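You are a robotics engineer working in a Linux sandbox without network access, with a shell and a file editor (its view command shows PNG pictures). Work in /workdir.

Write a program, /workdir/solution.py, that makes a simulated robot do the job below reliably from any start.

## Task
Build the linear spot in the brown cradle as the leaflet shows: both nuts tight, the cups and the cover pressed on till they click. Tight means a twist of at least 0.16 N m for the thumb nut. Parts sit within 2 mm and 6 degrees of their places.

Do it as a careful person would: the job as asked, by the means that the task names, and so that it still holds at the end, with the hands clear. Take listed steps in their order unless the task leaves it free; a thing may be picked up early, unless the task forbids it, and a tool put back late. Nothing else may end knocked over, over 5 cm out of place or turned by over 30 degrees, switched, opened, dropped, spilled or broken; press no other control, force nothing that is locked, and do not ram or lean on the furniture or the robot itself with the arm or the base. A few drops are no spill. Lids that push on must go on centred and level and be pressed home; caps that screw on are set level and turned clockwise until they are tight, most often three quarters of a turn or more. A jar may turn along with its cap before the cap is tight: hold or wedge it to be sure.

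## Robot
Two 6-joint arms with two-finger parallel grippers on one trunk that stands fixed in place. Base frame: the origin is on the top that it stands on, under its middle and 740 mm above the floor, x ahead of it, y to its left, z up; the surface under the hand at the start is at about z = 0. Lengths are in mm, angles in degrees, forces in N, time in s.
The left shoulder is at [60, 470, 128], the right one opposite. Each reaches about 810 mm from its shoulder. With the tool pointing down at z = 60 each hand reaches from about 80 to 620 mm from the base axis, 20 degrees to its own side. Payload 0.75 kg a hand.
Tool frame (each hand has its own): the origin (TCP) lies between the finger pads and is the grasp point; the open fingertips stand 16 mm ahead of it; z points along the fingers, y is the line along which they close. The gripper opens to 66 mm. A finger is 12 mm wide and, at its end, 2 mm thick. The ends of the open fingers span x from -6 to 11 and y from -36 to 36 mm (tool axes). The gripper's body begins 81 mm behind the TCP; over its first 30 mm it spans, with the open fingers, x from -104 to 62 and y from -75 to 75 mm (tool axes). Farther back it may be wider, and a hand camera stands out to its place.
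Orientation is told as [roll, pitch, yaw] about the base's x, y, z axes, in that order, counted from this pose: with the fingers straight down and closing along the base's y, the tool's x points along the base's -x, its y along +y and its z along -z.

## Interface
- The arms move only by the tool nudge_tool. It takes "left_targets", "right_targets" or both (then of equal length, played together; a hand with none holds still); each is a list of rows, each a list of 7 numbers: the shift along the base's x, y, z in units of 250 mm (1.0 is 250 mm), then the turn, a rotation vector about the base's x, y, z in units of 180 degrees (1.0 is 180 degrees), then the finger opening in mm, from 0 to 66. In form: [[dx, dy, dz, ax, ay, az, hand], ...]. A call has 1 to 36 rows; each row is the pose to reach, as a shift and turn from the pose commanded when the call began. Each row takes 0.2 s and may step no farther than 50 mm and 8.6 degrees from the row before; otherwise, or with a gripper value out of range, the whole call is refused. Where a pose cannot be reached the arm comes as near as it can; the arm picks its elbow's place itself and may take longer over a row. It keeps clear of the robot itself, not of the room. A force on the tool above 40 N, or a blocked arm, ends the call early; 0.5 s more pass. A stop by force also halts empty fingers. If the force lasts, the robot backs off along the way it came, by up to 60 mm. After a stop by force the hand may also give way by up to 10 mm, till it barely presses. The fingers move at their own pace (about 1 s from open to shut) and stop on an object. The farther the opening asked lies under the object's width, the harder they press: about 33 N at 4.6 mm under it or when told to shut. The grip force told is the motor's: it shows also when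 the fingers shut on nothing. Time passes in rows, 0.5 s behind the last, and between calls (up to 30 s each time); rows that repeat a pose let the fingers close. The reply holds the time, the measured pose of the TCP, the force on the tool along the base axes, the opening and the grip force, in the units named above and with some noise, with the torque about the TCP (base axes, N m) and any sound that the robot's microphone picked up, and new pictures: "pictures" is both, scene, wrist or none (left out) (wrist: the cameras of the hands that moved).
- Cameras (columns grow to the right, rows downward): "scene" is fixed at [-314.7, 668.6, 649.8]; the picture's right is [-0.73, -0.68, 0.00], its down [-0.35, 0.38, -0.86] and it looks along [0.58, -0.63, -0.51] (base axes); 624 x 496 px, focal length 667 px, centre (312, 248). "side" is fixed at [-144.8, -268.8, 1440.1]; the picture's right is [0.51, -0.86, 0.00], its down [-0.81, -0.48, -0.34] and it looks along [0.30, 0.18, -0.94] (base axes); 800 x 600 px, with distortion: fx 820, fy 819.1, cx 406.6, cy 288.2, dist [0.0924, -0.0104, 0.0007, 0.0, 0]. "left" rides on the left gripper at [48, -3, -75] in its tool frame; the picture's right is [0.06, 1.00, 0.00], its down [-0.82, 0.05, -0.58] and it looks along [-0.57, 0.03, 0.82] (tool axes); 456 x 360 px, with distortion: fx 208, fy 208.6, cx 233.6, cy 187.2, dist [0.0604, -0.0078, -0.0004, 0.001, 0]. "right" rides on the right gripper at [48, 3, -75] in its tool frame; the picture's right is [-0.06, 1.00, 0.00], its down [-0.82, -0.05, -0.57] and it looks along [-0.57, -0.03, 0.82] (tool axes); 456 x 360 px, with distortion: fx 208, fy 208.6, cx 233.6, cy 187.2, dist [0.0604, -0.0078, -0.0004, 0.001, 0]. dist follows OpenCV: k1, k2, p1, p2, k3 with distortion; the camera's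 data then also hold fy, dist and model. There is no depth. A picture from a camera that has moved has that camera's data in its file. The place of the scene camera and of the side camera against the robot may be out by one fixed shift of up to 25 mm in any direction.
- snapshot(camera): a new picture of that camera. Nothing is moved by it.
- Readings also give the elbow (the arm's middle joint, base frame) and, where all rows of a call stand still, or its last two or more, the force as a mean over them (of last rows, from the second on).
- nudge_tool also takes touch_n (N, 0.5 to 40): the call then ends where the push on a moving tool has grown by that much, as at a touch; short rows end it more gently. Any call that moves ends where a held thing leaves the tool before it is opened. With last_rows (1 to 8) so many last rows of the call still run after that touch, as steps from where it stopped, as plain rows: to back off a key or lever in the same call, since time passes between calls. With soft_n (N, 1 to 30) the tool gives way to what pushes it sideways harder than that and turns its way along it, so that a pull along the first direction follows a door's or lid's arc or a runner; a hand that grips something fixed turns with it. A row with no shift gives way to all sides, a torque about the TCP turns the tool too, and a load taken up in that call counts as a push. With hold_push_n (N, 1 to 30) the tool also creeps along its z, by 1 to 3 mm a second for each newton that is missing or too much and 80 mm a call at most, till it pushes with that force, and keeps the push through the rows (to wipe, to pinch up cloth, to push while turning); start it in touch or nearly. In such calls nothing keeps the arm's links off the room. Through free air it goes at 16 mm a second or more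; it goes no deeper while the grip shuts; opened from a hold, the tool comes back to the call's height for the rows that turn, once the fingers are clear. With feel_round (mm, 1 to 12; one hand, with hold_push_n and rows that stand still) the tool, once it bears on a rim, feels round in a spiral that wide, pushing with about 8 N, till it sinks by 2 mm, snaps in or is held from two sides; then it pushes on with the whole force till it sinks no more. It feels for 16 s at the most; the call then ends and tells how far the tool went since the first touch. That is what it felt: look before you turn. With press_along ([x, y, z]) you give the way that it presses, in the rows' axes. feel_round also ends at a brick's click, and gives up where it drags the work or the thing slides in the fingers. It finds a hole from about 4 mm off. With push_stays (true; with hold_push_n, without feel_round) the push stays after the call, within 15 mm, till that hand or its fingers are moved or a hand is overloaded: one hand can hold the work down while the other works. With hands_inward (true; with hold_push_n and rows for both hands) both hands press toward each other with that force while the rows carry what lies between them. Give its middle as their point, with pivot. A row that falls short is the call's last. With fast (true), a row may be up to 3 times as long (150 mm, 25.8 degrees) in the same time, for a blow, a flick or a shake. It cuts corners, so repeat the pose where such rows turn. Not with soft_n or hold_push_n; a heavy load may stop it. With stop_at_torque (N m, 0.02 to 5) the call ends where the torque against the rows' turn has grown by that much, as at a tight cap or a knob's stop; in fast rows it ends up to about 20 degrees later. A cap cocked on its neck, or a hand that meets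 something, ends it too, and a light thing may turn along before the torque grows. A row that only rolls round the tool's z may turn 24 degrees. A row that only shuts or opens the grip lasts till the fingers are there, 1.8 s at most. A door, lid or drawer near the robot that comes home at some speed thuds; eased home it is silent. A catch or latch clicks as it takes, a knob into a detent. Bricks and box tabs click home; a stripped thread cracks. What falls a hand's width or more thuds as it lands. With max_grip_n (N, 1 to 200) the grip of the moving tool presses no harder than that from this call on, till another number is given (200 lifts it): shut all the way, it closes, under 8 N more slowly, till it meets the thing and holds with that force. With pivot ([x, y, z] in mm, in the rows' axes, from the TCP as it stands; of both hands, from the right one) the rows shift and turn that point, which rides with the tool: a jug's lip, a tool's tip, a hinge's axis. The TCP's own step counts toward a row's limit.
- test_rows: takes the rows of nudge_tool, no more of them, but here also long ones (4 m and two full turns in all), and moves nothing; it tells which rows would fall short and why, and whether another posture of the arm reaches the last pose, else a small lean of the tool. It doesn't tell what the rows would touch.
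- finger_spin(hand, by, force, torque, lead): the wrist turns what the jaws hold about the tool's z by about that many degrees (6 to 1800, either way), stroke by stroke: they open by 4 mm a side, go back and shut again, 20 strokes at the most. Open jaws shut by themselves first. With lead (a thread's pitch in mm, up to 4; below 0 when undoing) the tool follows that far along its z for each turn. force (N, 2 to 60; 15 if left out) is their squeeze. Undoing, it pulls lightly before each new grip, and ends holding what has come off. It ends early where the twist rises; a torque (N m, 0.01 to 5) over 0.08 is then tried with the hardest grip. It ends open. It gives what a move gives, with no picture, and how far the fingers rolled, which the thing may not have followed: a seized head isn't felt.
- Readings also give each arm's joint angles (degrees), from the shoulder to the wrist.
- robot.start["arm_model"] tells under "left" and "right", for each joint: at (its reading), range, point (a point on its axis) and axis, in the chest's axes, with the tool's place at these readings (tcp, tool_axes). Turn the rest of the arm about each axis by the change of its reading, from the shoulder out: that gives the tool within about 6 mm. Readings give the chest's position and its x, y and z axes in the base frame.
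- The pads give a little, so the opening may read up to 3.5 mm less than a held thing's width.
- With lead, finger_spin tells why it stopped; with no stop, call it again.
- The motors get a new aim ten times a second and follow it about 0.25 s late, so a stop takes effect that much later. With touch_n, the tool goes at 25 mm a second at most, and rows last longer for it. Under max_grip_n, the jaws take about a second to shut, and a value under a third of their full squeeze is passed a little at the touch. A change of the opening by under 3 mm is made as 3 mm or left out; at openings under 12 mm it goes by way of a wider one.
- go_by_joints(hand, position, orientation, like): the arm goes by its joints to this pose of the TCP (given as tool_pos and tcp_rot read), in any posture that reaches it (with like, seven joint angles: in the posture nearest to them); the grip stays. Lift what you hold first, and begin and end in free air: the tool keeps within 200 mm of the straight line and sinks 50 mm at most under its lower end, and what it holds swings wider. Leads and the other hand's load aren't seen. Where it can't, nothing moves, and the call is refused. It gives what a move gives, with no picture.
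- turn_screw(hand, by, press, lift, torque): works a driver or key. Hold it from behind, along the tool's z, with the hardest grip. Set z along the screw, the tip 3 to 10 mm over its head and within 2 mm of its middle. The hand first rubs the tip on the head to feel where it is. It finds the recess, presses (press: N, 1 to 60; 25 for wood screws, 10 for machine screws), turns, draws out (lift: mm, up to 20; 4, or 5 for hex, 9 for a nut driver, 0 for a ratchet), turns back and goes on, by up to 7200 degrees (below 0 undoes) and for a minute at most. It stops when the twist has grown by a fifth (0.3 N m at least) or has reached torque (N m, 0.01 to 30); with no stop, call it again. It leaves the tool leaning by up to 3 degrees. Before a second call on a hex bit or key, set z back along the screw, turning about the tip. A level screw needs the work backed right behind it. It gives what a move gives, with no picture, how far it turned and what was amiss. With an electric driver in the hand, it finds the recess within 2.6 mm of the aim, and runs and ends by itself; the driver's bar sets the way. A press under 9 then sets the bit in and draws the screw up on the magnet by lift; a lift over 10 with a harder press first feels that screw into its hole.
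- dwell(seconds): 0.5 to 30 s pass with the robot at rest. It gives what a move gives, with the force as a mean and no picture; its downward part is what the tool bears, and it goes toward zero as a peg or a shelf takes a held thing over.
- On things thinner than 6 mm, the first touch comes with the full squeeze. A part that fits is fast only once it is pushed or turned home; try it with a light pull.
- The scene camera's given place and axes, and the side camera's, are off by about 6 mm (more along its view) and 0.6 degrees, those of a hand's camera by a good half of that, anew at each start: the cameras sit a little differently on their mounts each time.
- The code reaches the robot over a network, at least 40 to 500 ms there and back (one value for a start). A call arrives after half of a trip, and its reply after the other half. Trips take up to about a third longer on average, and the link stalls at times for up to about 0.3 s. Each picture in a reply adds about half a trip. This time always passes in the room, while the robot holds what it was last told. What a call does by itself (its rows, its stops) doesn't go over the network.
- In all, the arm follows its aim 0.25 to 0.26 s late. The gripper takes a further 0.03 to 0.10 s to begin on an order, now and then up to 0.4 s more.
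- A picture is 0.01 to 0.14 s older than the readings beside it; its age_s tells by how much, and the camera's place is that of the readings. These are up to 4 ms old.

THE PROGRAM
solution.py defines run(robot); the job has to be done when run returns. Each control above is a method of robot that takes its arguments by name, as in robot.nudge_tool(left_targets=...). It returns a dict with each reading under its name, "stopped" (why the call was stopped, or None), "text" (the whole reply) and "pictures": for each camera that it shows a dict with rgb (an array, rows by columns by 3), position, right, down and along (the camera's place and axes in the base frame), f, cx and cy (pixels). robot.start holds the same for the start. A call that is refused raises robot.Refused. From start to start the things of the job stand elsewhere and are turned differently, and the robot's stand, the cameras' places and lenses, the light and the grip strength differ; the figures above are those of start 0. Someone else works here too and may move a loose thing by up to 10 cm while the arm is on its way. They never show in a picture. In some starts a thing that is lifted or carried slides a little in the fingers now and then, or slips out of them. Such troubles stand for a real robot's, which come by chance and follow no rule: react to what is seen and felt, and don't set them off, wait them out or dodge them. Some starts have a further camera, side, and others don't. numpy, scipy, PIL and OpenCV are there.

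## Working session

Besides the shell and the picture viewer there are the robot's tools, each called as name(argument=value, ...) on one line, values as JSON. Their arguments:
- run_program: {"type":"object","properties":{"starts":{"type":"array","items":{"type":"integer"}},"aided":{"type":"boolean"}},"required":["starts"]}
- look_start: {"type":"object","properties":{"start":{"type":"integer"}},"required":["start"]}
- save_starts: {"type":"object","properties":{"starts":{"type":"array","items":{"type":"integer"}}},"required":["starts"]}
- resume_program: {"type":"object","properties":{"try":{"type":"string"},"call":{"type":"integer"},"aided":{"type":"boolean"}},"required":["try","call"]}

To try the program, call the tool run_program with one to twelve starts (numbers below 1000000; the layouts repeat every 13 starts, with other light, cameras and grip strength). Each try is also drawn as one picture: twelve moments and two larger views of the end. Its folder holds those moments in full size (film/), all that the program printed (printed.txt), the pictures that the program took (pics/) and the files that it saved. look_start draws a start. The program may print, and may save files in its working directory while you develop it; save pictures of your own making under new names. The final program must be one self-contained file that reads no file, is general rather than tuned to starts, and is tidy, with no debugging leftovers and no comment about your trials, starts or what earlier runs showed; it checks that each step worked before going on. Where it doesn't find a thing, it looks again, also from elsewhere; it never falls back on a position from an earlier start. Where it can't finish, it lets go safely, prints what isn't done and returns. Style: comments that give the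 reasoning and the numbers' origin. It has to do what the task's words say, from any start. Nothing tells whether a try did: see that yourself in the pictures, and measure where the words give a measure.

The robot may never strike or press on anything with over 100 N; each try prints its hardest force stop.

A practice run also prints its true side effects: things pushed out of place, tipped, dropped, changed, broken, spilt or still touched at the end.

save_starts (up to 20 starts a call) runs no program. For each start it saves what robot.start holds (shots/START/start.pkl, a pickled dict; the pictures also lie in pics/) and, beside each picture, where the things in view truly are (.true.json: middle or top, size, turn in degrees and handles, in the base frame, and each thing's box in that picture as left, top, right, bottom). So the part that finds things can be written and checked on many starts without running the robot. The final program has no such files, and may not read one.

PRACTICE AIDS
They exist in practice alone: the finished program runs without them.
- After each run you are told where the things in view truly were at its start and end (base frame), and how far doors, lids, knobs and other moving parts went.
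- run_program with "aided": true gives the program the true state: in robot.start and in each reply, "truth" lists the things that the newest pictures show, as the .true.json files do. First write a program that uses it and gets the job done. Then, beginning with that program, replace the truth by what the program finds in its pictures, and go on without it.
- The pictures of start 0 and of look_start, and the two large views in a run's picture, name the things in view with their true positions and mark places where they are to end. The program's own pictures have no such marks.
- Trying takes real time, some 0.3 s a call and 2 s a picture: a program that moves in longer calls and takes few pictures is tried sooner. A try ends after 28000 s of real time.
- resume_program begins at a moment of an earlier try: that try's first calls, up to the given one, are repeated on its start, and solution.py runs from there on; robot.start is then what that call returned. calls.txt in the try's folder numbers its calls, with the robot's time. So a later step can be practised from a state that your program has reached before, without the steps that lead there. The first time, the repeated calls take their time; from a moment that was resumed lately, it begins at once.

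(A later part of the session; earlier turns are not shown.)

run_program(starts=[65,66,67,68,69,70,71,72,73,75,76,77])

```text
start 65: the program ran to its end; ended at 3110 s after 1333 calls; force stops 0; side effects: none; picture: runs/055_start65/film.png
truly, at the start (base frame, mm): heat sink middle [77.0, 219.0, 27.0], turned 77.0 degrees; copper bar middle [220.0, 327.0, 2.0], turned -98.0 degrees; led strip middle [362.0, 295.0, 15.0], turned -90.0 degrees; lens carrier middle [450.0, 237.0, 4.0], turned 155.0 degrees; spring clip middle [563.0, -363.0, 8.0], turned 99.0 degrees; spring clip middle [292.0, -386.0, 8.0], turned -79.0 degrees; cell lens middle [113.0, -3.0, 8.0], turned -161.0 degrees; cell lens middle [50.0, -170.0, 8.0], turned -163.0 degrees; cell lens middle [256.0, -12.0, 8.0], turned -151.0 degrees; cell lens middle [467.0, -465.0, 8.0], turned 14.0 degrees; cell lens middle [462.0, 24.0, 8.0], turned -163.0 degrees; thumb nut middle [268.0, 160.0, 7.0], turned 98.0 degrees; thumb nut middle [434.0, 72.0, 7.0], turned 114.0 degrees; glare cup middle [491.0, -43.0, 10.0], turned -69.0 degrees; glare cup middle [385.0, -164.0, 10.0], turned -94.0 degrees; glare cup middle [219.0, -342.0, 10.0], turned 174.0 degrees
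truly, at the end (base frame, mm): heat sink middle [330.0, -11.0, 37.0], turned 90.0 degrees; copper bar middle [330.0, -10.0, 42.0], turned -90.0 degrees; led strip middle [330.0, -10.0, 45.0], turned -90.0 degrees; lens carrier middle [330.0, -10.0, 50.0], turned 89.0 degrees; spring clip middle [331.0, 130.0, 33.0], turned 90.0 degrees; spring clip middle [329.0, -151.0, 33.0], turned -91.0 degrees; cell lens middle [330.0, 54.0, 55.0], turned 124.0 degrees; cell lens middle [329.0, -42.0, 55.0], turned 171.0 degrees; cell lens middle [330.0, 22.0, 55.0], turned -138.0 degrees; cell lens middle [329.0, -74.0, 55.0], turned -69.0 degrees; cell lens middle [330.0, -10.0, 55.0], turned 137.0 degrees; thumb nut middle [330.0, 87.0, 61.0], turned 70.0 degrees; thumb nut middle [330.0, -109.0, 61.0], turned -98.0 degrees; glare cup middle [331.0, 54.0, 64.0], turned -48.0 degrees; glare cup middle [329.0, -42.0, 64.0], turned -117.0 degrees; glare cup middle [329.0, -74.0, 64.0], turned -144.0 degrees
built 18 troubles {'cover': 4} t 3110 real 3588

start 66: the program ran to its end; ended at 2890 s after 1204 calls; force stops 0; side effects: none; picture: runs/055_start66/film.png
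truly, at the start (base frame, mm): heat sink middle [288.0, 321.0, 27.0], turned -94.0 degrees; copper bar middle [361.0, 331.0, 16.0], turned -90.0 degrees; led strip middle [425.0, 351.0, 15.0], turned -84.0 degrees; lens carrier middle [607.0, 379.0, 4.0], turned -32.0 degrees; spring clip middle [425.0, -201.0, 8.0], turned -13.0 degrees; spring clip middle [320.0, -368.0, 8.0], turned 84.0 degrees; cell lens middle [233.0, 182.0, 8.0], turned 94.0 degrees; cell lens middle [507.0, -7.0, 8.0], turned -1.0 degrees; cell lens middle [146.0, 149.0, 8.0], turned -138.0 degrees; cell lens middle [283.0, -288.0, 8.0], turned 68.0 degrees; thumb nut middle [434.0, 199.0, 7.0], turned 26.0 degrees; thumb nut middle [526.0, 261.0, 7.0], turned -23.0 degrees; glare cup middle [180.0, -369.0, 10.0], turned -158.0 degrees; glare cup middle [284.0, -12.0, 10.0], turned 89.0 degrees; glare cup middle [272.0, -171.0, 10.0], turned -103.0 degrees; glare cup middle [521.0, -147.0, 10.0], turned -116.0 degrees
truly, at the end (base frame, mm): heat sink middle [380.0, 40.0, 37.0], turned -90.0 degrees; copper bar middle [379.0, 40.0, 42.0], turned -90.0 degrees; led strip middle [379.0, 40.0, 45.0], turned -90.0 degrees; lens carrier middle [379.0, 40.0, 50.0], turned -90.0 degrees; spring clip middle [380.0, 181.0, 33.0], turned 90.0 degrees; spring clip middle [380.0, -101.0, 33.0], turned -90.0 degrees; cell lens middle [379.0, 72.0, 55.0], turned 120.0 degrees; cell lens middle [379.0, 40.0, 55.0], turned 47.0 degrees; cell lens middle [379.0, 104.0, 55.0], turned 99.0 degrees; cell lens middle [379.0, 8.0, 55.0], turned 137.0 degrees; thumb nut middle [380.0, -58.0, 61.0], turned 37.0 degrees; thumb nut middle [380.0, 138.0, 61.0], turned -76.0 degrees; glare cup middle [380.0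, -24.0, 64.0], turned 149.0 degrees; glare cup middle [379.0, 104.0, 64.0], turned 42.0 degrees; glare cup middle [379.0, 40.0, 64.0], turned -42.0 degrees; glare cup middle [379.0, 72.0, 64.0], turned -15.0 degrees
built 19 troubles {} t 2890 real 3420

start 67: the program ran to its end; ended at 2888 s after 1256 calls; force stops 1, the hardest at 41 N; side effects: none; picture: runs/055_start67/film.png
truly, at the start (base frame, mm): heat sink middle [194.0, 326.0, 27.0], turned 81.0 degrees; copper bar middle [355.0, 270.0, 16.0], turned -86.0 degrees; led strip middle [529.0, 175.0, 1.0], turned -92.0 degrees; lens carrier middle [258.0, 0.0, 4.0], turned -65.0 degrees; spring clip middle [378.0, -574.0, 8.0], turned -58.0 degrees; spring clip middle [634.0, -286.0, 8.0], turned -109.0 degrees; cell lens middle [239.0, -336.0, 8.0], turned 153.0 degrees; cell lens middle [191.0, -363.0, 8.0], turned 123.0 degrees; cell lens middle [384.0, -417.0, 8.0], turned 13.0 degrees; thumb nut middle [109.0, 21.0, 7.0], turned -9.0 degrees; thumb nut middle [362.0, -231.0, 7.0], turned -157.0 degrees; glare cup middle [321.0, -492.0, 10.0], turned 60.0 degrees; glare cup middle [224.0, -151.0, 10.0], turned -17.0 degrees; glare cup middle [349.0, -315.0, 10.0], turned 75.0 degrees; glare cup middle [244.0, -384.0, 10.0], turned 9.0 degrees; glare cup middle [490.0, -506.0, 10.0], turned -15.0 degrees
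truly, at the end (base frame, mm): heat sink middle [380.0, -60.0, 37.0], turned -90.0 degrees; copper bar middle [381.0, -61.0, 42.0], turned -90.0 degrees; led strip middle [381.0, -60.0, 45.0], turned -90.0 degrees; lens carrier middle [381.0, -60.0, 50.0], turned -90.0 degrees; spring clip middle [380.0, 80.0, 33.0], turned 91.0 degrees; spring clip middle [380.0, -201.0, 33.0], turned -90.0 degrees; thumb nut middle [380.0, 38.0, 61.0], turned -53.0 degrees; thumb nut middle [380.0, -158.0, 61.0], turned -144.0 degrees; glare cup middle [381.0, -124.0, 64.0], turned -179.0 degrees; glare cup middle [381.0, 4.0, 64.0], turned 31.0 degrees; glare cup middle [381.0, -92.0, 64.0], turned 131.0 degrees; glare cup middle [381.0, -28.0, 64.0], turned 116.0 degrees; glare cup middle [381.0, -60.0, 64.0], turned 136.0 degrees; spot cover middle [380.0, -60.0, 55.0], turned -90.0 degrees; label feeder middle [333.0, 860.0, 35.0], turned -90.0 degrees
built 19 troubles {'cover': 1} t 2888 real 3546

start 68: the program ran to its end; ended at 2963 s after 1280 calls; force stops 1, the hardest at 41 N; side effects: none; picture: runs/055_start68/film.png
truly, at the start (base frame, mm): heat sink middle [218.0, 367.0, 27.0], turned -95.0 degrees; copper bar middle [357.0, 332.0, 16.0], turned -86.0 degrees; led strip middle [412.0, 345.0, 15.0], turned -90.0 degrees; lens carrier middle [462.0, 312.0, 4.0], turned 90.0 degrees; spring clip middle [429.0, -149.0, 8.0], turned 57.0 degrees; spring clip middle [189.0, -88.0, 8.0], turned -75.0 degrees; cell lens middle [344.0, -167.0, 8.0], turned 20.0 degrees; cell lens middle [287.0, 178.0, 8.0], turned -98.0 degrees; cell lens middle [364.0, -313.0, 8.0], turned 115.0 degrees; cell lens middle [440.0, -15.0, 8.0], turned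 75.0 degrees; cell lens middle [383.0, -507.0, 8.0], turned 85.0 degrees; thumb nut middle [250.0, -2.0, 7.0], turned -138.0 degrees; thumb nut middle [135.0, 50.0, 7.0], turned -103.0 degrees; glare cup middle [209.0, -345.0, 10.0], turned 40.0 degrees; glare cup middle [288.0, -431.0, 10.0], turned 121.0 degrees; glare cup middle [443.0, -427.0, 10.0], turned 26.0 degrees
truly, at the end (base frame, mm): heat sink middle [381.0, 40.0, 37.0], turned 90.0 degrees; copper bar middle [380.0, 40.0, 42.0], turned -90.0 degrees; led strip middle [381.0, 41.0, 45.0], turned -90.0 degrees; lens carrier middle [381.0, 41.0, 50.0], turned 90.0 degrees; spring clip middle [381.0, -100.0, 33.0], turned -90.0 degrees; spring clip middle [381.0, 181.0, 33.0], turned 90.0 degrees; cell lens middle [381.0, -23.0, 55.0], turned -159.0 degrees; cell lens middle [381.0, 105.0, 55.0], turned 136.0 degrees; cell lens middle [381.0, 73.0, 55.0], turned 116.0 degrees; cell lens middle [381.0, 9.0, 55.0], turned 136.0 degrees; cell lens middle [381.0, 41.0, 55.0], turned 174.0 degrees; thumb nut middle [380.0, -58.0, 61.0], turned -38.0 degrees; thumb nut middle [381.0, 138.0, 61.0], turned -107.0 degrees; glare cup middle [381.0, -23.0, 64.0], turned 6.0 degrees; glare cup middle [381.0, 41.0, 64.0], turned 174.0 degrees; glare cup middle [381.0, 73.0, 64.0], turned 81.0 degrees
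built 19 troubles {'sink': 1, 'nut': 1, 'cover': 1} t 2963 real 3495

start 69: the program ran to its end; ended at 2972 s after 1244 calls; force stops 0; side effects: none; picture: runs/055_start69/film.png
truly, at the start (base frame, mm): heat sink middle [226.0, 335.0, 27.0], turned -105.0 degrees; copper bar middle [321.0, 235.0, 16.0], turned -90.0 degrees; led strip middle [401.0, 264.0, 15.0], turned -91.0 degrees; lens carrier middle [500.0, 313.0, 4.0], turned -102.0 degrees; spring clip middle [253.0, -377.0, 8.0], turned -1.0 degrees; spring clip middle [464.0, -104.0, 8.0], turned 70.0 degrees; cell lens middle [302.0, -10.0, 8.0], turned 168.0 degrees; cell lens middle [198.0, -172.0, 8.0], turned 90.0 degrees; cell lens middle [437.0, -248.0, 8.0], turned 100.0 degrees; cell lens middle [63.0, -138.0, 8.0], turned 113.0 degrees; cell lens middle [232.0, -558.0, 8.0], turned -134.0 degrees; thumb nut middle [421.0, 98.0, 7.0], turned -96.0 degrees; thumb nut middle [173.0, 66.0, 7.0], turned 63.0 degrees; glare cup middle [248.0, -15.0, 10.0], turned 3.0 degrees; glare cup middle [308.0, -152.0, 10.0], turned 172.0 degrees; glare cup middle [325.0, -280.0, 10.0], turned -151.0 degrees
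truly, at the end (base frame, mm): heat sink middle [380.0, -60.0, 37.0], turned -90.0 degrees; copper bar middle [381.0, -59.0, 42.0], turned -90.0 degrees; led strip middle [380.0, -59.0, 45.0], turned -90.0 degrees; lens carrier middle [380.0, -59.0, 50.0], turned -90.0 degrees; spring clip middle [380.0, -200.0, 33.0], turned -91.0 degrees; spring clip middle [381.0, 81.0, 33.0], turned 90.0 degrees; cell lens middle [380.0, -91.0, 55.0], turned 20.0 degrees; cell lens middle [380.0, -59.0, 55.0], turned -112.0 degrees; cell lens middle [380.0, -27.0, 55.0], turned 40.0 degrees; thumb nut middle [380.0, 38.0, 61.0], turned -113.0 degrees; thumb nut middle [380.0, -158.0, 61.0], turned 1.0 degrees; glare cup middle [380.0, 5.0, 64.0], turned -57.0 degrees; glare cup middle [380.0, -123.0, 64.0], turned -84.0 degrees; glare cup middle [380.0, -91.0, 64.0], turned -45.0 degrees; glare cup middle [380.0, -27.0, 64.0], turned -32.0 degrees; glare cup middle [380.0, -59.0, 64.0], turned -9.0 degrees
built 19 troubles {'nut': 1} t 2972 real 3306

start 70: the program ran to its end; ended at 2875 s after 1262 calls; force stops 0; side effects: none; picture: runs/055_start70/film.png
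truly, at the start (base frame, mm): heat sink middle [162.0, 276.0, 27.0], turned 46.0 degrees; copper bar middle [326.0, 271.0, 16.0], turned -100.0 degrees; led strip middle [412.0, 245.0, 15.0], turned -90.0 degrees; lens carrier middle [517.0, 329.0, 4.0], turned 54.0 degrees; spring clip middle [308.0, -382.0, 8.0], turned 87.0 degrees; spring clip middle [455.0, -307.0, 8.0], turned 124.0 degrees; cell lens middle [434.0, -202.0, 8.0], turned 164.0 degrees; cell lens middle [435.0, 85.0, 8.0], turned 49.0 degrees; cell lens middle [507.0, -40.0, 8.0], turned -160.0 degrees; cell lens middle [324.0, -452.0, 8.0], turned 79.0 degrees; cell lens middle [392.0, -304.0, 8.0], turned -52.0 degrees; thumb nut middle [314.0, -196.0, 7.0], turned -1.0 degrees; thumb nut middle [449.0, -79.0, 7.0], turned -86.0 degrees; glare cup middle [280.0, -145.0, 10.0], turned -150.0 degrees; glare cup middle [516.0, -110.0, 10.0], turned 127.0 degrees; glare cup middle [197.0, -412.0, 10.0], turned -90.0 degrees
truly, at the end (base frame, mm): heat sink middle [380.0, -60.0, 37.0], turned 90.0 degrees; copper bar middle [380.0, -59.0, 42.0], turned -90.0 degrees; led strip middle [381.0, -59.0, 45.0], turned -90.0 degrees; lens carrier middle [380.0, -59.0, 50.0], turned -90.0 degrees; spring clip middle [380.0, 81.0, 33.0], turned 90.0 degrees; spring clip middle [381.0, -200.0, 33.0], turned -91.0 degrees; cell lens middle [380.0, 5.0, 55.0], turned 176.0 degrees; thumb nut middle [380.0, -158.0, 61.0], turned 111.0 degrees; glare cup middle [380.0, 5.0, 64.0], turned -114.0 degrees; glare cup middle [380.0, -27.0, 64.0], turned 151.0 degrees; glare cup middle [380.0, -123.0, 64.0], turned -84.0 degrees; glare cup middle [380.0, -59.0, 64.0], turned -175.0 degrees; glare cup middle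 [380.0, -91.0, 64.0], turned -125.0 degrees; spot cover middle [380.0, -60.0, 55.0], turned -90.0 degrees; label feeder middle [333.0, 860.0, 35.0], turned -90.0 degrees
built 19 troubles {'lens': 1} t 2875 real 3316

start 71: the program ran to its end; ended at 3088 s after 1258 calls; force stops 0; side effects: none; picture: runs/055_start71/film.png
truly, at the start (base frame, mm): heat sink middle [185.0, 286.0, 27.0], turned 28.0 degrees; copper bar middle [362.0, 266.0, 16.0], turned -90.0 degrees; led strip middle [412.0, 245.0, 15.0], turned -90.0 degrees; lens carrier middle [563.0, 217.0, 4.0], turned 175.0 degrees; spring clip middle [335.0, -291.0, 8.0], turned -10.0 degrees; spring clip middle [458.0, 30.0, 8.0], turned -165.0 degrees; cell lens middle [485.0, -32.0, 8.0], turned 126.0 degrees; cell lens middle [508.0, -328.0, 8.0], turned -47.0 degrees; cell lens middle [303.0, -48.0, 8.0], turned -82.0 degrees; cell lens middle [420.0, -508.0, 8.0], turned 16.0 degrees; cell lens middle [155.0, -266.0, 8.0], turned 22.0 degrees; thumb nut middle [234.0, -28.0, 7.0], turned -129.0 degrees; thumb nut middle [121.0, 60.0, 7.0], turned -126.0 degrees; glare cup middle [500.0, -91.0, 10.0], turned 76.0 degrees; glare cup middle [444.0, -192.0, 10.0], turned -118.0 degrees; glare cup middle [496.0, -262.0, 10.0], turned 5.0 degrees
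truly, at the end (base frame, mm): heat sink middle [380.0, -60.0, 37.0], turned -90.0 degrees; copper bar middle [381.0, -60.0, 42.0], turned -90.0 degrees; led strip middle [381.0, -60.0, 45.0], turned -90.0 degrees; lens carrier middle [381.0, -60.0, 50.0], turned 90.0 degrees; spring clip middle [381.0, -201.0, 33.0], turned -91.0 degrees; spring clip middle [380.0, 81.0, 33.0], turned 92.0 degrees; cell lens middle [381.0, 4.0, 55.0], turned 167.0 degrees; cell lens middle [381.0, -60.0, 55.0], turned 94.0 degrees; cell lens middle [381.0, -28.0, 55.0], turned -163.0 degrees; thumb nut middle [380.0, -158.0, 61.0], turned -79.0 degrees; thumb nut middle [380.0, 38.0, 61.0], turned -168.0 degrees; glare cup middle [381.0, 4.0, 64.0], turned 102.0 degrees; glare cup middle [381.0, -60.0, 64.0], turned -10.0 degrees; glare cup middle [381.0, -124.0, 64.0], turned 38.0 degrees; glare cup middle [381.0, -28.0, 64.0], turned 6.0 degrees; glare cup middle [381.0, -92.0, 64.0], turned 74.0 degrees
built 19 troubles {} t 3088 real 3617

start 72: the program ran to its end; ended at 3125 s after 1231 calls; force stops 0; side effects: none; picture: runs/055_start72/film.png
truly, at the start (base frame, mm): heat sink middle [243.0, 317.0, 27.0], turned 79.0 degrees; copper bar middle [335.0, 349.0, 16.0], turned -90.0 degrees; led strip middle [450.0, 363.0, 11.0], turned -76.0 degrees; lens carrier middle [544.0, 417.0, 4.0], turned 92.0 degrees; spring clip middle [211.0, -202.0, 8.0], turned 43.0 degrees; spring clip middle [286.0, -214.0, 8.0], turned -64.0 degrees; cell lens middle [456.0, 213.0, 8.0], turned 145.0 degrees; cell lens middle [279.0, 101.0, 8.0], turned 160.0 degrees; cell lens middle [214.0, -19.0, 8.0], turned 175.0 degrees; cell lens middle [303.0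, -377.0, 8.0], turned 169.0 degrees; cell lens middle [141.0, -334.0, 8.0], turned -73.0 degrees; thumb nut middle [293.0, -74.0, 7.0], turned 117.0 degrees; thumb nut middle [225.0, -64.0, 7.0], turned -23.0 degrees; glare cup middle [141.0, 25.0, 10.0], turned 139.0 degrees; glare cup middle [500.0, -96.0, 10.0], turned 17.0 degrees; glare cup middle [512.0, 48.0, 10.0], turned -90.0 degrees
truly, at the end (base frame, mm): heat sink middle [380.0, 40.0, 37.0], turned 90.0 degrees; copper bar middle [380.0, 40.0, 42.0], turned -90.0 degrees; led strip middle [380.0, 40.0, 45.0], turned -90.0 degrees; lens carrier middle [380.0, 40.0, 50.0], turned 90.0 degrees; spring clip middle [380.0, 181.0, 33.0], turned 90.0 degrees; spring clip middle [381.0, -101.0, 33.0], turned -90.0 degrees; cell lens middle [380.0, 40.0, 55.0], turned -23.0 degrees; cell lens middle [380.0, 72.0, 55.0], turned 25.0 degrees; cell lens middle [380.0, 104.0, 55.0], turned 42.0 degrees; cell lens middle [380.0, 8.0, 55.0], turned 82.0 degrees; cell lens middle [380.0, -24.0, 55.0], turned 161.0 degrees; thumb nut middle [380.0, 138.0, 61.0], turned 51.0 degrees; thumb nut middle [380.0, -58.0, 61.0], turned -50.0 degrees; glare cup middle [380.0, 104.0, 64.0], turned 78.0 degrees; glare cup middle [380.0, 72.0, 64.0], turned 72.0 degrees; glare cup middle [380.0, 40.0, 64.0], turned -124.0 degrees
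built 19 troubles {'nut': 1, 'cup': 2} t 3125 real 3637

start 73: the program ran to its end; ended at 2500 s after 865 calls; force stops 0; side effects: none; picture: runs/055_start73/film.png
truly, at the start (base frame, mm): heat sink middle [38.0, 233.0, 27.0], turned -46.0 degrees; copper bar middle [251.0, 312.0, 2.0], turned -82.0 degrees; led strip middle [360.0, 333.0, 15.0], turned -108.0 degrees; lens carrier middle [493.0, 248.0, 4.0], turned -105.0 degrees; spring clip middle [491.0, -274.0, 8.0], turned 6.0 degrees; spring clip middle [283.0, -412.0, 8.0], turned -142.0 degrees; cell lens middle [462.0, 98.0, 8.0], turned -86.0 degrees; cell lens middle [273.0, -118.0, 8.0], turned -15.0 degrees; cell lens middle [449.0, -5.0, 8.0], turned -54.0 degrees; cell lens middle [160.0, -43.0, 8.0], turned -147.0 degrees; cell lens middle [388.0, -147.0, 8.0], turned -165.0 degrees; thumb nut middle [223.0, 38.0, 7.0], turned 66.0 degrees; thumb nut middle [297.0, -3.0, 7.0], turned -151.0 degrees; glare cup middle [308.0, 147.0, 10.0], turned 158.0 degrees; glare cup middle [466.0, -117.0, 10.0], turned 166.0 degrees; glare cup middle [117.0, -293.0, 10.0], turned -164.0 degrees
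truly, at the end (base frame, mm): heat sink middle [380.0, 40.0, 37.0], turned -90.0 degrees; copper bar middle [380.0, 41.0, 42.0], turned -90.0 degrees; led strip middle [381.0, 40.0, 45.0], turned -90.0 degrees; lens carrier middle [381.0, 40.0, 50.0], turned -90.0 degrees; spring clip middle [491.0, -274.0, 8.0], turned 6.0 degrees; spring clip middle [283.0, -412.0, 8.0], turned -142.0 degrees; cell lens middle [381.0, -23.0, 55.0], turned 166.0 degrees; cell lens middle [160.0, -43.0, 8.0], turned -147.0 degrees; cell lens middle [381.0, 9.0, 55.0], turned 42.0 degrees; thumb nut middle [381.0, 138.0, 61.0], turned -23.0 degrees; thumb nut middle [380.0, -58.0, 61.0], turned -33.0 degrees; glare cup middle [308.0, 147.0, 10.0], turned 158.0 degrees; glare cup middle [466.0, -117.0, 10.0], turned 166.0 degrees; glare cup middle [117.0, -293.0, 10.0], turned -164.0 degrees; glare cup middle [348.0, -375.0, 10.0], turned -158.0 degrees; glare cup middle [313.0, -298.0, 10.0], turned 64.0 degrees
built 10 troubles {'lens': 4} t 2500 real 2580

start 75: the program ran to its end; ended at 2402 s after 1011 calls; force stops 0; side effects: none; picture: runs/055_start75/film.png
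truly, at the start (base frame, mm): heat sink middle [208.0, 177.0, 27.0], turned -78.0 degrees; copper bar middle [331.0, 357.0, 16.0], turned -80.0 degrees; led strip middle [451.0, 322.0, 11.0], turned -100.0 degrees; lens carrier middle [615.0, 313.0, 4.0], turned -16.0 degrees; spring clip middle [252.0, -395.0, 8.0], turned -10.0 degrees; spring clip middle [249.0, -29.0, 8.0], turned 105.0 degrees; cell lens middle [461.0, -20.0, 8.0], turned 61.0 degrees; cell lens middle [274.0, -143.0, 8.0], turned 6.0 degrees; cell lens middle [480.0, 68.0, 8.0], turned 62.0 degrees; cell lens middle [216.0, -264.0, 8.0], turned -65.0 degrees; thumb nut middle [296.0, -68.0, 7.0], turned -9.0 degrees; thumb nut middle [137.0, 10.0, 7.0], turned -54.0 degrees; glare cup middle [302.0, 52.0, 10.0], turned -46.0 degrees; glare cup middle [410.0, -205.0, 10.0], turned -37.0 degrees; glare cup middle [357.0, -404.0, 10.0], turned 98.0 degrees; glare cup middle [219.0, -119.0, 10.0], turned -9.0 degrees
truly, at the end (base frame, mm): heat sink middle [380.0, 41.0, 37.0], turned -90.0 degrees; copper bar middle [379.0, 41.0, 42.0], turned -90.0 degrees; led strip middle [379.0, 41.0, 45.0], turned -90.0 degrees; lens carrier middle [379.0, 41.0, 50.0], turned -90.0 degrees; spring clip middle [252.0, -395.0, 8.0], turned -10.0 degrees; spring clip middle [249.0, -29.0, 8.0], turned 105.0 degrees; cell lens middle [379.0, 73.0, 55.0], turned 13.0 degrees; cell lens middle [379.0, 105.0, 55.0], turned -2.0 degrees; cell lens middle [379.0, 41.0, 55.0], turned -25.0 degrees; thumb nut middle [380.0, -57.0, 61.0], turned 55.0 degrees; thumb nut middle [380.0, 139.0, 61.0], turned -115.0 degrees; glare cup middle [379.0, 105.0, 64.0], turned -102.0 degrees; glare cup middle [379.0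, 9.0, 64.0], turned 30.0 degrees; glare cup middle [379.0, 40.0, 65.0], turned -161.0 degrees; glare cup middle [379.0, 73.0, 65.0], turned -24.0 degrees; glare cup middle [380.0, -23.0, 65.0], turned 110.0 degrees
built 13 troubles {'cup': 4} t 2402 real 2677

start 76: the program ran to its end; ended at 3146 s after 1223 calls; force stops 0; side effects: none; picture: runs/055_start76/film.png
truly, at the start (base frame, mm): heat sink middle [248.0, 353.0, 27.0], turned -89.0 degrees; copper bar middle [306.0, 279.0, 16.0], turned -87.0 degrees; led strip middle [363.0, 306.0, 15.0], turned -89.0 degrees; lens carrier middle [469.0, 347.0, 4.0], turned -70.0 degrees; spring clip middle [228.0, -171.0, 8.0], turned 73.0 degrees; spring clip middle [202.0, -378.0, 8.0], turned 130.0 degrees; cell lens middle [309.0, -306.0, 8.0], turned 13.0 degrees; cell lens middle [155.0, -25.0, 8.0], turned -129.0 degrees; cell lens middle [429.0, -41.0, 8.0], turned 122.0 degrees; cell lens middle [170.0, -313.0, 8.0], turned -175.0 degrees; cell lens middle [248.0, -42.0, 8.0], turned 64.0 degrees; thumb nut middle [152.0, 334.0, 7.0], turned 154.0 degrees; thumb nut middle [428.0, 144.0, 7.0], turned 61.0 degrees; glare cup middle [401.0, 61.0, 10.0], turned 179.0 degrees; glare cup middle [161.0, -102.0, 10.0], turned 178.0 degrees; glare cup middle [273.0, -251.0, 10.0], turned -12.0 degrees
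truly, at the end (base frame, mm): heat sink middle [330.0, -10.0, 37.0], turned -90.0 degrees; copper bar middle [331.0, -10.0, 42.0], turned -90.0 degrees; led strip middle [331.0, -10.0, 45.0], turned -90.0 degrees; lens carrier middle [331.0, -10.0, 50.0], turned -90.0 degrees; spring clip middle [330.0, -150.0, 33.0], turned -91.0 degrees; spring clip middle [331.0, 130.0, 33.0], turned 90.0 degrees; cell lens middle [330.0, -42.0, 55.0], turned -4.0 degrees; cell lens middle [331.0, 22.0, 55.0], turned 92.0 degrees; cell lens middle [331.0, -10.0, 55.0], turned 175.0 degrees; cell lens middle [331.0, -74.0, 55.0], turned 137.0 degrees; cell lens middle [331.0, 54.0, 55.0], turned 100.0 degrees; thumb nut middle [330.0, -108.0, 61.0], turned -44.0 degrees; thumb nut middle [330.0, 88.0, 61.0], turned 45.0 degrees; glare cup middle [331.0, 54.0, 64.0], turned 96.0 degrees; glare cup middle [331.0, -10.0, 64.0], turned -102.0 degrees; glare cup middle [331.0, 22.0, 64.0], turned 66.0 degrees
built 19 troubles {} t 3145 real 3596

start 77: the program ran to its end; ended at 3922 s after 1461 calls; force stops 0; side effects: none; picture: runs/055_start77/film.png
truly, at the start (base frame, mm): heat sink middle [215.0, 444.0, 27.0], turned 71.0 degrees; copper bar middle [334.0, 358.0, 16.0], turned -95.0 degrees; led strip middle [407.0, 367.0, 15.0], turned -86.0 degrees; lens carrier middle [573.0, 397.0, 4.0], turned 178.0 degrees; spring clip middle [197.0, -359.0, 8.0], turned 12.0 degrees; spring clip middle [279.0, -480.0, 8.0], turned 129.0 degrees; cell lens middle [211.0, 188.0, 8.0], turned -48.0 degrees; cell lens middle [518.0, 80.0, 8.0], turned -157.0 degrees; cell lens middle [446.0, -41.0, 8.0], turned 111.0 degrees; cell lens middle [159.0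, 96.0, 8.0], turned 125.0 degrees; cell lens middle [263.0, -2.0, 8.0], turned -92.0 degrees; thumb nut middle [326.0, -254.0, 7.0], turned 56.0 degrees; thumb nut middle [446.0, 141.0, 7.0], turned 119.0 degrees; glare cup middle [338.0, -310.0, 10.0], turned 16.0 degrees; glare cup middle [447.0, 44.0, 10.0], turned -126.0 degrees; glare cup middle [275.0, -85.0, 10.0], turned 83.0 degrees
truly, at the end (base frame, mm): heat sink middle [380.0, 40.0, 37.0], turned 90.0 degrees; copper bar middle [381.0, 40.0, 42.0], turned -90.0 degrees; led strip middle [380.0, 41.0, 45.0], turned -90.0 degrees; lens carrier middle [380.0, 40.0, 50.0], turned 90.0 degrees; spring clip middle [380.0, 181.0, 33.0], turned 90.0 degrees; spring clip middle [381.0, -100.0, 33.0], turned -90.0 degrees; cell lens middle [381.0, 72.0, 55.0], turned -31.0 degrees; cell lens middle [380.0, 8.0, 55.0], turned 159.0 degrees; cell lens middle [380.0, 104.0, 55.0], turned 163.0 degrees; cell lens middle [380.0, 40.0, 55.0], turned 89.0 degrees; thumb nut middle [380.0, -58.0, 61.0], turned 145.0 degrees; thumb nut middle [381.0, 138.0, 61.0], turned -4.0 degrees; glare cup middle [380.0, 8.0, 64.0], turned 30.0 degrees; glare cup middle [380.0, 72.0, 64.0], turned 144.0 degrees; glare cup middle [381.0, 104.0, 64.0], turned 77.0 degrees; glare cup middle [380.0, -24.0, 64.0], turned -176.0 degrees
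built 18 troubles {'cover': 4} t 3922 real 4311
```

```bash
cd /workdir
for s in 65 67 68 69 70 72 73 75 77; do echo == $s; grep -h "^TROUBLE\|^STOP\|Trouble:" runs/055_start$s/out.txt | grep -v "torque grew" | cut -c1-150; done
```

```text
== 65
TROUBLE 1282 the cover did not click
TROUBLE 1297 the cover did not click
TROUBLE 1320 the cover did not click
sol.Trouble: the cover did not click
sol.Trouble: the cover did not click
== 67
STOP 1228 cover stopped in row 3 (right hand): the force on the tool passed its limit at 41 N (the readings are from after the stop); the commanded po
TROUBLE 1233 the cover did not click
== 68
STOP 113 sink stopped in row 5 (left hand): the held thing left the tool; the commanded pose is now the measured one
TROUBLE 113 stopped in row 5 (left hand): the held thing left the tool; the commanded pose is now the measured one
TROUBLE 461 the nut is not where it was
STOP 1252 cover stopped in row 3 (left hand): the force on the tool passed its limit at 41 N (the readings are from after the stop); the commanded pos
TROUBLE 1257 the cover did not click
== 69
TROUBLE 291 the nut is not where it was
== 70
TROUBLE 688 the lens has slipped
== 72
TROUBLE 288 the nut is not where it was
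STOP 784 cup stopped in row 6 (right hand): the held thing left the tool; the commanded pose is now the measured one
TROUBLE 784 stopped in row 6 (right hand): the held thing left the tool; the commanded pose is now the measured one
TROUBLE 1012 the cup did not click
== 73
TROUBLE 612 the fingers did not close on the lens
TROUBLE 805 the fingers did not close on the lens
TROUBLE 835 the fingers did not close on the lens
sol.Trouble: the fingers did not close on the lens
sol.Trouble: the fingers did not close on the lens
== 75
TROUBLE 876 right hand out of reach, approached as far as the arm can
TROUBLE 932 the cup did not click
TROUBLE 943 the cup did not click
sol.Trouble: the cup did not click
sol.Trouble: the cup did not click
== 77
TROUBLE 1226 the cover is not seated
TROUBLE 1299 the cover is not seated
TROUBLE 1379 the cover is not seated
sol.Trouble: the cover is not seated
sol.Trouble: the cover is not seated
```

```bash
cd /workdir; for s in 65 67; do echo == $s; awk '/^COVER/{f=1} f' runs/055_start$s/out.txt | grep -v "aligned\|CHECKP\|real\|^  #\|File\|\^\^" | cut -c1-150 | head -75; done
```

```text
== 65
COVER 1197 2797 right True 0.3 [ 437.1  -308.28    0.16] [328.84 -14.22  36.3 ] tilt 5 9.0
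  refit cover [-0.07  0.28  0.43 -0.07  0.    0.03] 0.99 259
  refit cover [-0.17 -0.11  0.09  0.04  0.07 -0.03] 0.99 266
  at grasp [ 0.4   1.04  0.02 -0.54  0.3  -0.15]
  in hand [-0.12 -0.54  0.   -0.13  0.03  0.06] 0.99 255 42.3
  in hand [-0.01 -0.06  0.03 -0.14 -0.02 -0.01] 0.98 254 42.3
  in hand [-0.02 -0.02  0.01 -0.03  0.01  0.  ] 0.97 254 42.3
  measured [ 0.08 -0.11 -0.15 -0.17 -0.04  0.01] 0.9 off [-0.08  1.76  5.05 -0.21  0.1   0.25]
  settled 1220 [ 0.87 -0.1   0.06]
  measured [-0.02  0.04  0.04  0.08  0.01  0.  ] 0.9 off [ 0.62  0.45  5.49 -0.41 -0.04 -0.04]
  settled 1225 [ 0.38 -0.01 -0.06]
  lowered to 63.0 1229 [ 0.3  -0.1  -5.3   0.07  0.78 -0.12] [0.4, 0.6, -0.9]
  measured [ 0.05 -0.07 -0.13 -0.06 -0.   -0.  ] 0.94 off [ 0.23  1.26  3.53  0.02  0.11 -0.17]
  settled 1234 [-0.43  0.26 -0.15]
  measured [-0.05  0.19  0.08  0.19 -0.   -0.  ] 0.93 off [ 0.34 -0.68  4.51 -0.3   0.06  0.16]
  settled 1236 [-0.34  0.2  -0.15]
  lowered to 49.0 1241 [ 0.88  0.86 -4.33  0.3   0.78  0.08] [-1.6, -1.6, -3.3]
  measured [ 0.15  0.01 -0.12  0.03 -0.08  0.  ] 0.99 off [ 0.98  0.27  3.48 -0.01  0.01  0.16]
  settled 1244 [ 0.57 -0.51 -0.13]
  measured [-0.02 -0.    0.01 -0.01  0.01  0.01] 0.98 off [ 0.93  0.28  3.7  -0.01  0.03  0.17]
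  settled 1254 [ 1.28 -0.46 -0.16]
  lowered to 36.0 1259 [ 0.49  0.04  1.06 -0.69  0.8  -0.09] [0.3, 3.0, 0.4]
  seat cover 1266 [ 1.41 -0.36  3.84 -0.3  -0.18 -0.04] 0.95 422
  now at [ 0.23  0.15  0.13 -0.03 -0.25  0.02]
  touch left -9.369720556083422 [-1.21  0.03 -9.33 -0.46 -0.58 -0.01] 28.1 2.996240762907056
  seat cover 1282 [ 1.27 -0.12  3.96 -0.25  0.12 -0.19] 1.0 291
TROUBLE 1282 the cover did not click
  now at [-0.44  0.07  1.24 -0.07  0.47 -0.02]
  touch left -7.859105808197754 [ 0.43 -0.42 -7.9  -0.44 -0.18 -0.  ] 27.6 3.009864583800559
  seat cover 1295 [ 1.27 -0.14  4.23 -0.17  0.13 -0.23] 0.99 288
  seat cover 1297 [ 0.9   0.55  4.05 -0.22 -0.01 -0.25] 0.99 242
TROUBLE 1297 the cover did not click
  now at [-0.19 -0.61  1.42 -0.07  0.46  0.02]
  touch left -2.7973980644172087 [-0.69  0.2  -2.76 -0.45 -0.01  0.16] 27.8 3.008735930320672
  seat cover 1320 [ 1.34 -0.36  4.2  -0.27  0.07 -0.25] 1.0 286
TROUBLE 1320 the cover did not click
  now at [-0.58  0.09  1.35 -0.08  0.51  0.01]
  touch left -7.538955957555245 [ 0.11 -0.74 -7.56 -0.42 -0.24 -0.02] 28.3 3.0144146652055235
  seat cover 1333 [ 1.3  -0.47  4.09 -0.29  0.11 -0.25] 0.99 288
Traceback (most recent call last):
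sol.Trouble: the cover did not click

Traceback (most recent call last):
sol.Trouble: the cover did not click

During handling of the above exception, another exception occurred:

Traceback (most recent call last):
<run_path>.drive.<locals>.Enough

== 67
COVER 1127 2605 right True 0.0 [ 470.13 -325.19   -0.14] [379.  -63.2  36.3] tilt 5 9.0
  refit cover [-0.21  0.28  0.86  0.06  0.05 -0.07] 0.96 269
  refit cover [ 0.04  0.13 -0.05  0.01  0.06 -0.02] 0.99 270
  at grasp [ 0.43  0.87  1.27 -0.85  0.03  0.09]
  in hand [ 0.15  1.   -0.25 -0.06 -0.03 -0.03] 0.99 261 42.1
  in hand [ 0.   -0.04  0.   -0.12 -0.02 -0.  ] 1.0 261 42.1
  in hand [-0.03 -0.01 -0.02 -0.03  0.03 -0.02] 0.99 260 42.1
  measured [ 0.1   0.03 -0.12  0.06 -0.05  0.02] 0.9 off [ 1.28  0.34  6.69  0.08 -0.24  0.37]
  settled 1152 [ 0.18 -0.29 -0.01]
  measured [-0.17  0.21 -3.8   0.42  0.22  0.05] 0.88 off [ 0.59 -0.13  2.58  0.38  0.06  0.09]
  settled 1154 [ 0.04 -0.38 -0.05]
  lowered to 63.0 1159 [ 0.54 -0.18 -6.64  0.92  0.73 -0.03] [-0.7, -1.5, -1.5]
  measured [ 0.02  0.25 -0.07  0.59 -0.02  0.01] 0.99 off [ 0.09 -1.16  5.08  0.48  0.03  0.34]
  settled 1163 [ 0.68  0.4  -0.04]
  measured [ 0.08  0.05 -0.09  0.    0.   -0.  ] 0.91 off [0.07 0.32 4.92 0.75 0.04 0.04]
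  settled 1168 [ 0.06 -0.32  0.23]
  lowered to 49.0 1173 [ 0.13  1.9  -6.51  1.59  0.88  0.04] [-1.7, -1.2, -2.6]
  measured [-0.11 -0.16 -0.16 -0.11 -0.12  0.02] 0.95 off [ 0.68 -1.69  5.1  -0.21 -0.28  0.29]
  settled 1177 [ 0.57 -0.1  -0.21]
  measured [ 0.08  0.07  0.23 -0.11 -0.01 -0.04] 0.98 off [ 0.77  0.11  5.58 -0.06 -0.19  0.21]
  settled 1184 [-0.15 -0.38  0.01]
  lowered to 36.0 1193 [ 1.32 -0.44 -1.2   0.08  0.3   0.09] [1.0, 1.0, 4.9]
  seat cover 1200 [ 0.71 -0.27  2.53 -0.23  0.69  0.37] 0.98 438
  now at [ 0.41  0.27  0.12  0.01  0.38 -0.05]
  touch right -0.48575246842065667 [-0.82 -0.41 -0.42 -0.54  0.83  0.04] 28.1 3.0139248285690408
  pushed 12 [ 0.08  0.11 -0.3 ] 28.1 [-1.7, -2.6, 7.6]
  pushed 15 [ 0.12  0.06 -0.4 ] 28.1 [1.5, 1.5, 13.8]
  pushed 18 [ 0.12  0.06 -0.5 ] 28.1 [-0.2, 1.5, 16.3]
  pushed 21 [ 0.09  0.02 -0.51] 28.1 [1.7, 2.0, 19.6]
  pushed 24 [ 0.06  0.03 -0.59] 28.1 [-3.1, -2.3, 21.4]
  pushed 27 [ 0.11  0.03 -0.63] 28.1 [-2.1, -0.7, 22.7]
  pushed 30 [ 0.02  0.04 -0.72] 28.1 [1.0, 2.4, 29.0]
  pushed 33 [ 0.08  0.08 -0.74] 28.1 [-1.3, -1.2, 30.7]
  pushed 36 [ 0.11 -0.26 -0.64] 28.1 [0.8, 2.1, 35.1]
  pushed 39 [ 0.11 -0.26 -0.64] 28.1 [0.5, 1.9, 37.4]
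STOP 1228 cover stopped in row 3 (right hand): the force on the tool passed its limit at 41 N (the readings are from after the stop); the commanded po
  seat cover 1233 [ 0.37  0.79  1.57  0.16  0.36 -0.19] 1.0 225
TROUBLE 1233 the cover did not click
  now at [ 0.13 -0.18  0.11  0.02  0.29  0.05]
  touch right 0.1946175925168916 [-0.55 -0.17  0.24 -0.25  0.54 -0.05] 28.1 3.0215625464576497
  pushed 12 [ 0.06  0.04 -0.32] 28.1 [2.3, 2.7, 11.8]
  pushed 15 [ 0.    0.06 -0.31] 28.1 [-1.3, -1.3, 10.9]
  pushed 18 [ 0.36  0.05 -0.7 ] 28.1 [-1.1, -2.1, 16.1]
  pushed 21 [ 0.1  -0.03 -1.41] 28.1 [0.9, 0.9, 20.7]
  seat cover 1255 [-0.13  0.09  0.1  -0.27  0.09 -0.04] 1.0 184
  sink at [-0.43 -0.45 -0.03]
```

View /workdir/runs/055_start65/film.png

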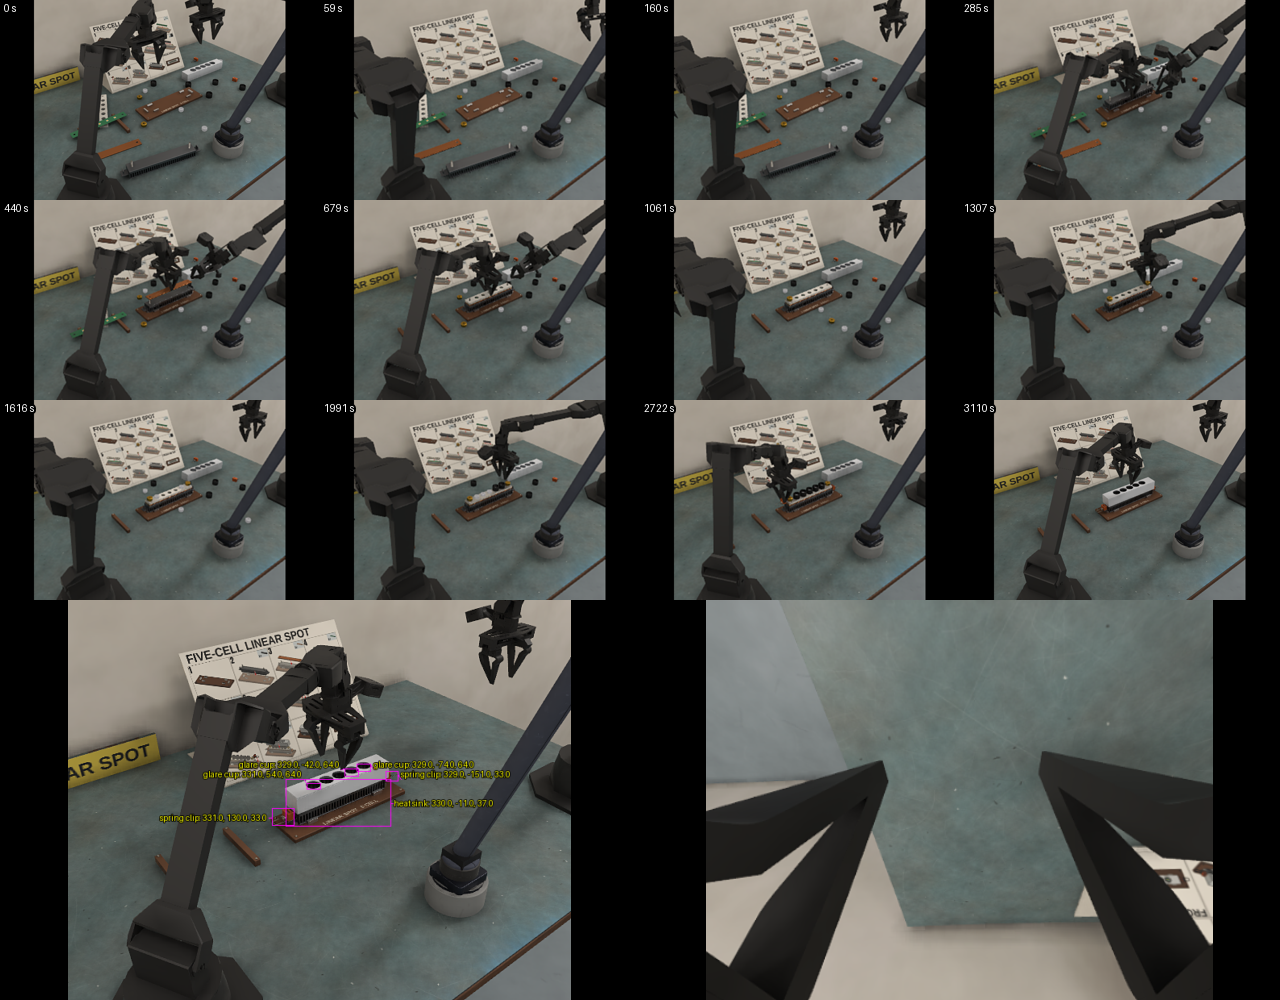

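```bash
cd /workdir; for r in runs/044* runs/046* runs/055*; do awk -v r=${r#runs/} '/^COVER/{f=1;side=$4} f&&/lowered to 36/{l=$0;g=1} g&&/seat cover/{sub(/.*\[/,"",$0);split(l,a,/[][]/);printf "%s %s low [%s] seat [%s\n",r,substr(side,1,1),a[2],$0;g=0} f&&/touch/{printf "      touch %s %.1f\n",$2,$3}' $r/out.txt | tr -s ' ' | paste -sd' ' | cut -c1-420; done | grep -v '^$'
```

```text
044_start39 r low [ 0.34 -1.45 -2.09 0.9 0.1 0.01] seat [ 0.15 -0.52 1.21 0.51 -0.04 -0.01] 0.9 474  touch left 0.2
044_start40 r low [ 0.42 -1.14 -2.23 0.52 0.4 0.16] seat [ 0.39 -1.08 1.2 -0.56 0.01 0.28] 0.98 430  touch left 0.4
044_start41 r low [ 0.6 -0.36 -2.28 0.29 0.72 0.31] seat [ 0.62 -0.22 1.38 0.19 -0.02 0.35] 0.95 419  touch right 0.6
044_start42 r low [-0.06 -1.96 -2.09 1.19 -0.16 0.2 ] seat [ 0.35 -1.96 1.5 -0.16 -0.06 0.61] 0.86 460  touch left 0.4
044_start44 r low [ 1.07 -0.83 -2.1 0.72 0.3 0.09] seat [ 0.56 -0.5 1.42 -0.04 -0.01 0.14] 0.99 436  touch right 0.3
044_start45 r low [-0.05 -1.33 -2.35 0.59 1.99 0.03] seat [ 0.71 -0.32 1.07 0.65 -0.13 -0.14] 0.9 473  touch right 0.8
044_start46 r low [ 1.42 -0.01 -2.39 0.68 0.16 -0.08] seat [ 0.59 0.09 1.31 -0.38 -0.02 -0.13] 1.0 483  touch left 0.3
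044_start47 r low [ 0.3 -0.23 -2.04 0.83 -0.03 0.24] seat [-0.16 0.27 1.42 -0.19 0.07 0.14] 0.98 488  touch left 0.1
044_start51 r low [ 1.06 0.13 -2.13 0.7 0.41 0.13] seat [ 0.66 0.43 1.66 -0.34 0.12 0.01] 0.97 451  touch left 0.0
046_start52 r low [ 0.57 -0.1 -2.28 0.22 0.51 0.06] seat [ 0.48 -0.05 1.29 0.07 -0.04 0.06] 0.98 427  touch left 0.4
046_start55 r low [ 0.02 -1.32 -1.3 0.71 2.69 0.2 ] seat [ 0.36 -1.53 2.3 -0.75 0.7 0.41] 0.95 445  touch left 0.6
046_start57 r low [ 0.14 0.46 -1.99 0.6 0.9 -0.09] seat [ 0.11 0.62 1.29 0.13 -0.03 -0.15] 0.97 434  touch right 0.5
046_start58 r low [ 0.31 -0.52 -2.6 0.58 0.67 0.18] seat [ 0.38 -0.13 1.54 -0.44 0.03 0.21] 0.98 436  touch right 0.5
046_start62 r low [-0.14 0.75 -1.54 0.91 1.27 -0.12] seat [-0.17 0.03 0.41 -0.85 -0.41 0.07] 0.88 470  touch left -0.0
046_start63 r low [ 0.68 -0.3 -1.97 0.78 0.54 -0.02] seat [ 0.73 0.33 1.56 0.05 0.1 -0.05] 0.97 442  touch left 0.3
046_start64 r low [ 0.41 0.5 -1.1 0.69 0.41 0.15] seat [-0.11 0.37 2.51 -0.4 0.75 0.17] 0.99 457  touch left -0.3  touch left 0.5
046_start74 r low [ 0.85 -1. -2.23 0.72 0.07 0.13] seat [ 0.53 -0.63 2.01 -0.33 0.08 0.12] 0.95 468  touch left 0.3
055_start65 r low [ 0.49 0.04 1.06 -0.69 0.8 -0.09] seat [ 1.41 -0.36 3.84 -0.3 -0.18 -0.04] 0.95 422  touch left -9.4  touch left -7.9  touch left -2.8  touch left -7.5
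055_start66 r low [ 0.46 -1.07 -1.92 1.24 -0.4 0.05] seat [ 0.07 -0.2 1.47 -0.23 0.07 0.26] 0.98 463  touch left 0.2
055_start67 r low [ 1.32 -0.44 -1.2 0.08 0.3 0.09] seat [ 0.71 -0.27 2.53 -0.23 0.69 0.37] 0.98 438  touch right -0.5  touch right 0.2
055_start68 r low [-0.34 0.65 -1.04 0.82 0.58 0.15] seat [-0.45 0.5 2.21 -0.33 0.59 0.24] 0.93 474  touch left -0.7  touch left 0.4
055_start69 r low [ 0.17 0.07 -2.11 0.43 0.63 0.09] seat [ 0.4 0.29 1.24 0.36 -0.07 0.02] 0.98 530  touch right 0.4
055_start70 r low [ 0.72 -0.49 -2.64 0.16 0.44 0.1 ] seat [ 0.54 -0.22 1.26 0.03 -0.11 0.12] 0.98 420  touch right 0.4
055_start71 r low [ 1.01 -0.17 -2.37 0.95 -0.38 -0.03] seat [ 0.44 0.7 1.42 -0.15 -0.09 -0.11] 0.97 527  touch right 0.5
055_start72 r low [ 0.26 -1.48 -1.96 0.46 0.11 -0.01] seat [ 0.24 -0.46 1.28 0.22 -0.01 0.14] 0.98 515  touch left 0.3
055_start76 r low [ 0.96 0.7 -2.34 0.3 0.72 0.11] seat [ 0.44 1.28 1.51 0.21 -0.01 0.18] 0.97 432  touch left -0.1
055_start77 r low [ 0.31 -1.4 1.24 0.32 0.03 -0.09] seat [ 0.18 -0.09 3.51 -0.36 -1.21 -0.3 ] 0.95 458 055_start77 l low [ 0.9 0.19 -0.19 -0.54 0.06 -0.16] seat [-1.39 -1.03 2.7 -0.97 -1.08 -0.31] 0.92 443 055_start77 l low [ 1.16 0.38 -0.53 -0.31 -0.14 -0.07] seat [-0.73 -0.05 3.03 0.18 -1.13 -0.04] 0.9 499 055_start77 l low [ 1.27 0.36 -0.26 -0.76 -0.13 0.17] seat [-1.05 -0.93 3.03 -1.35 -1.25 -0.08] 0.94 436
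```

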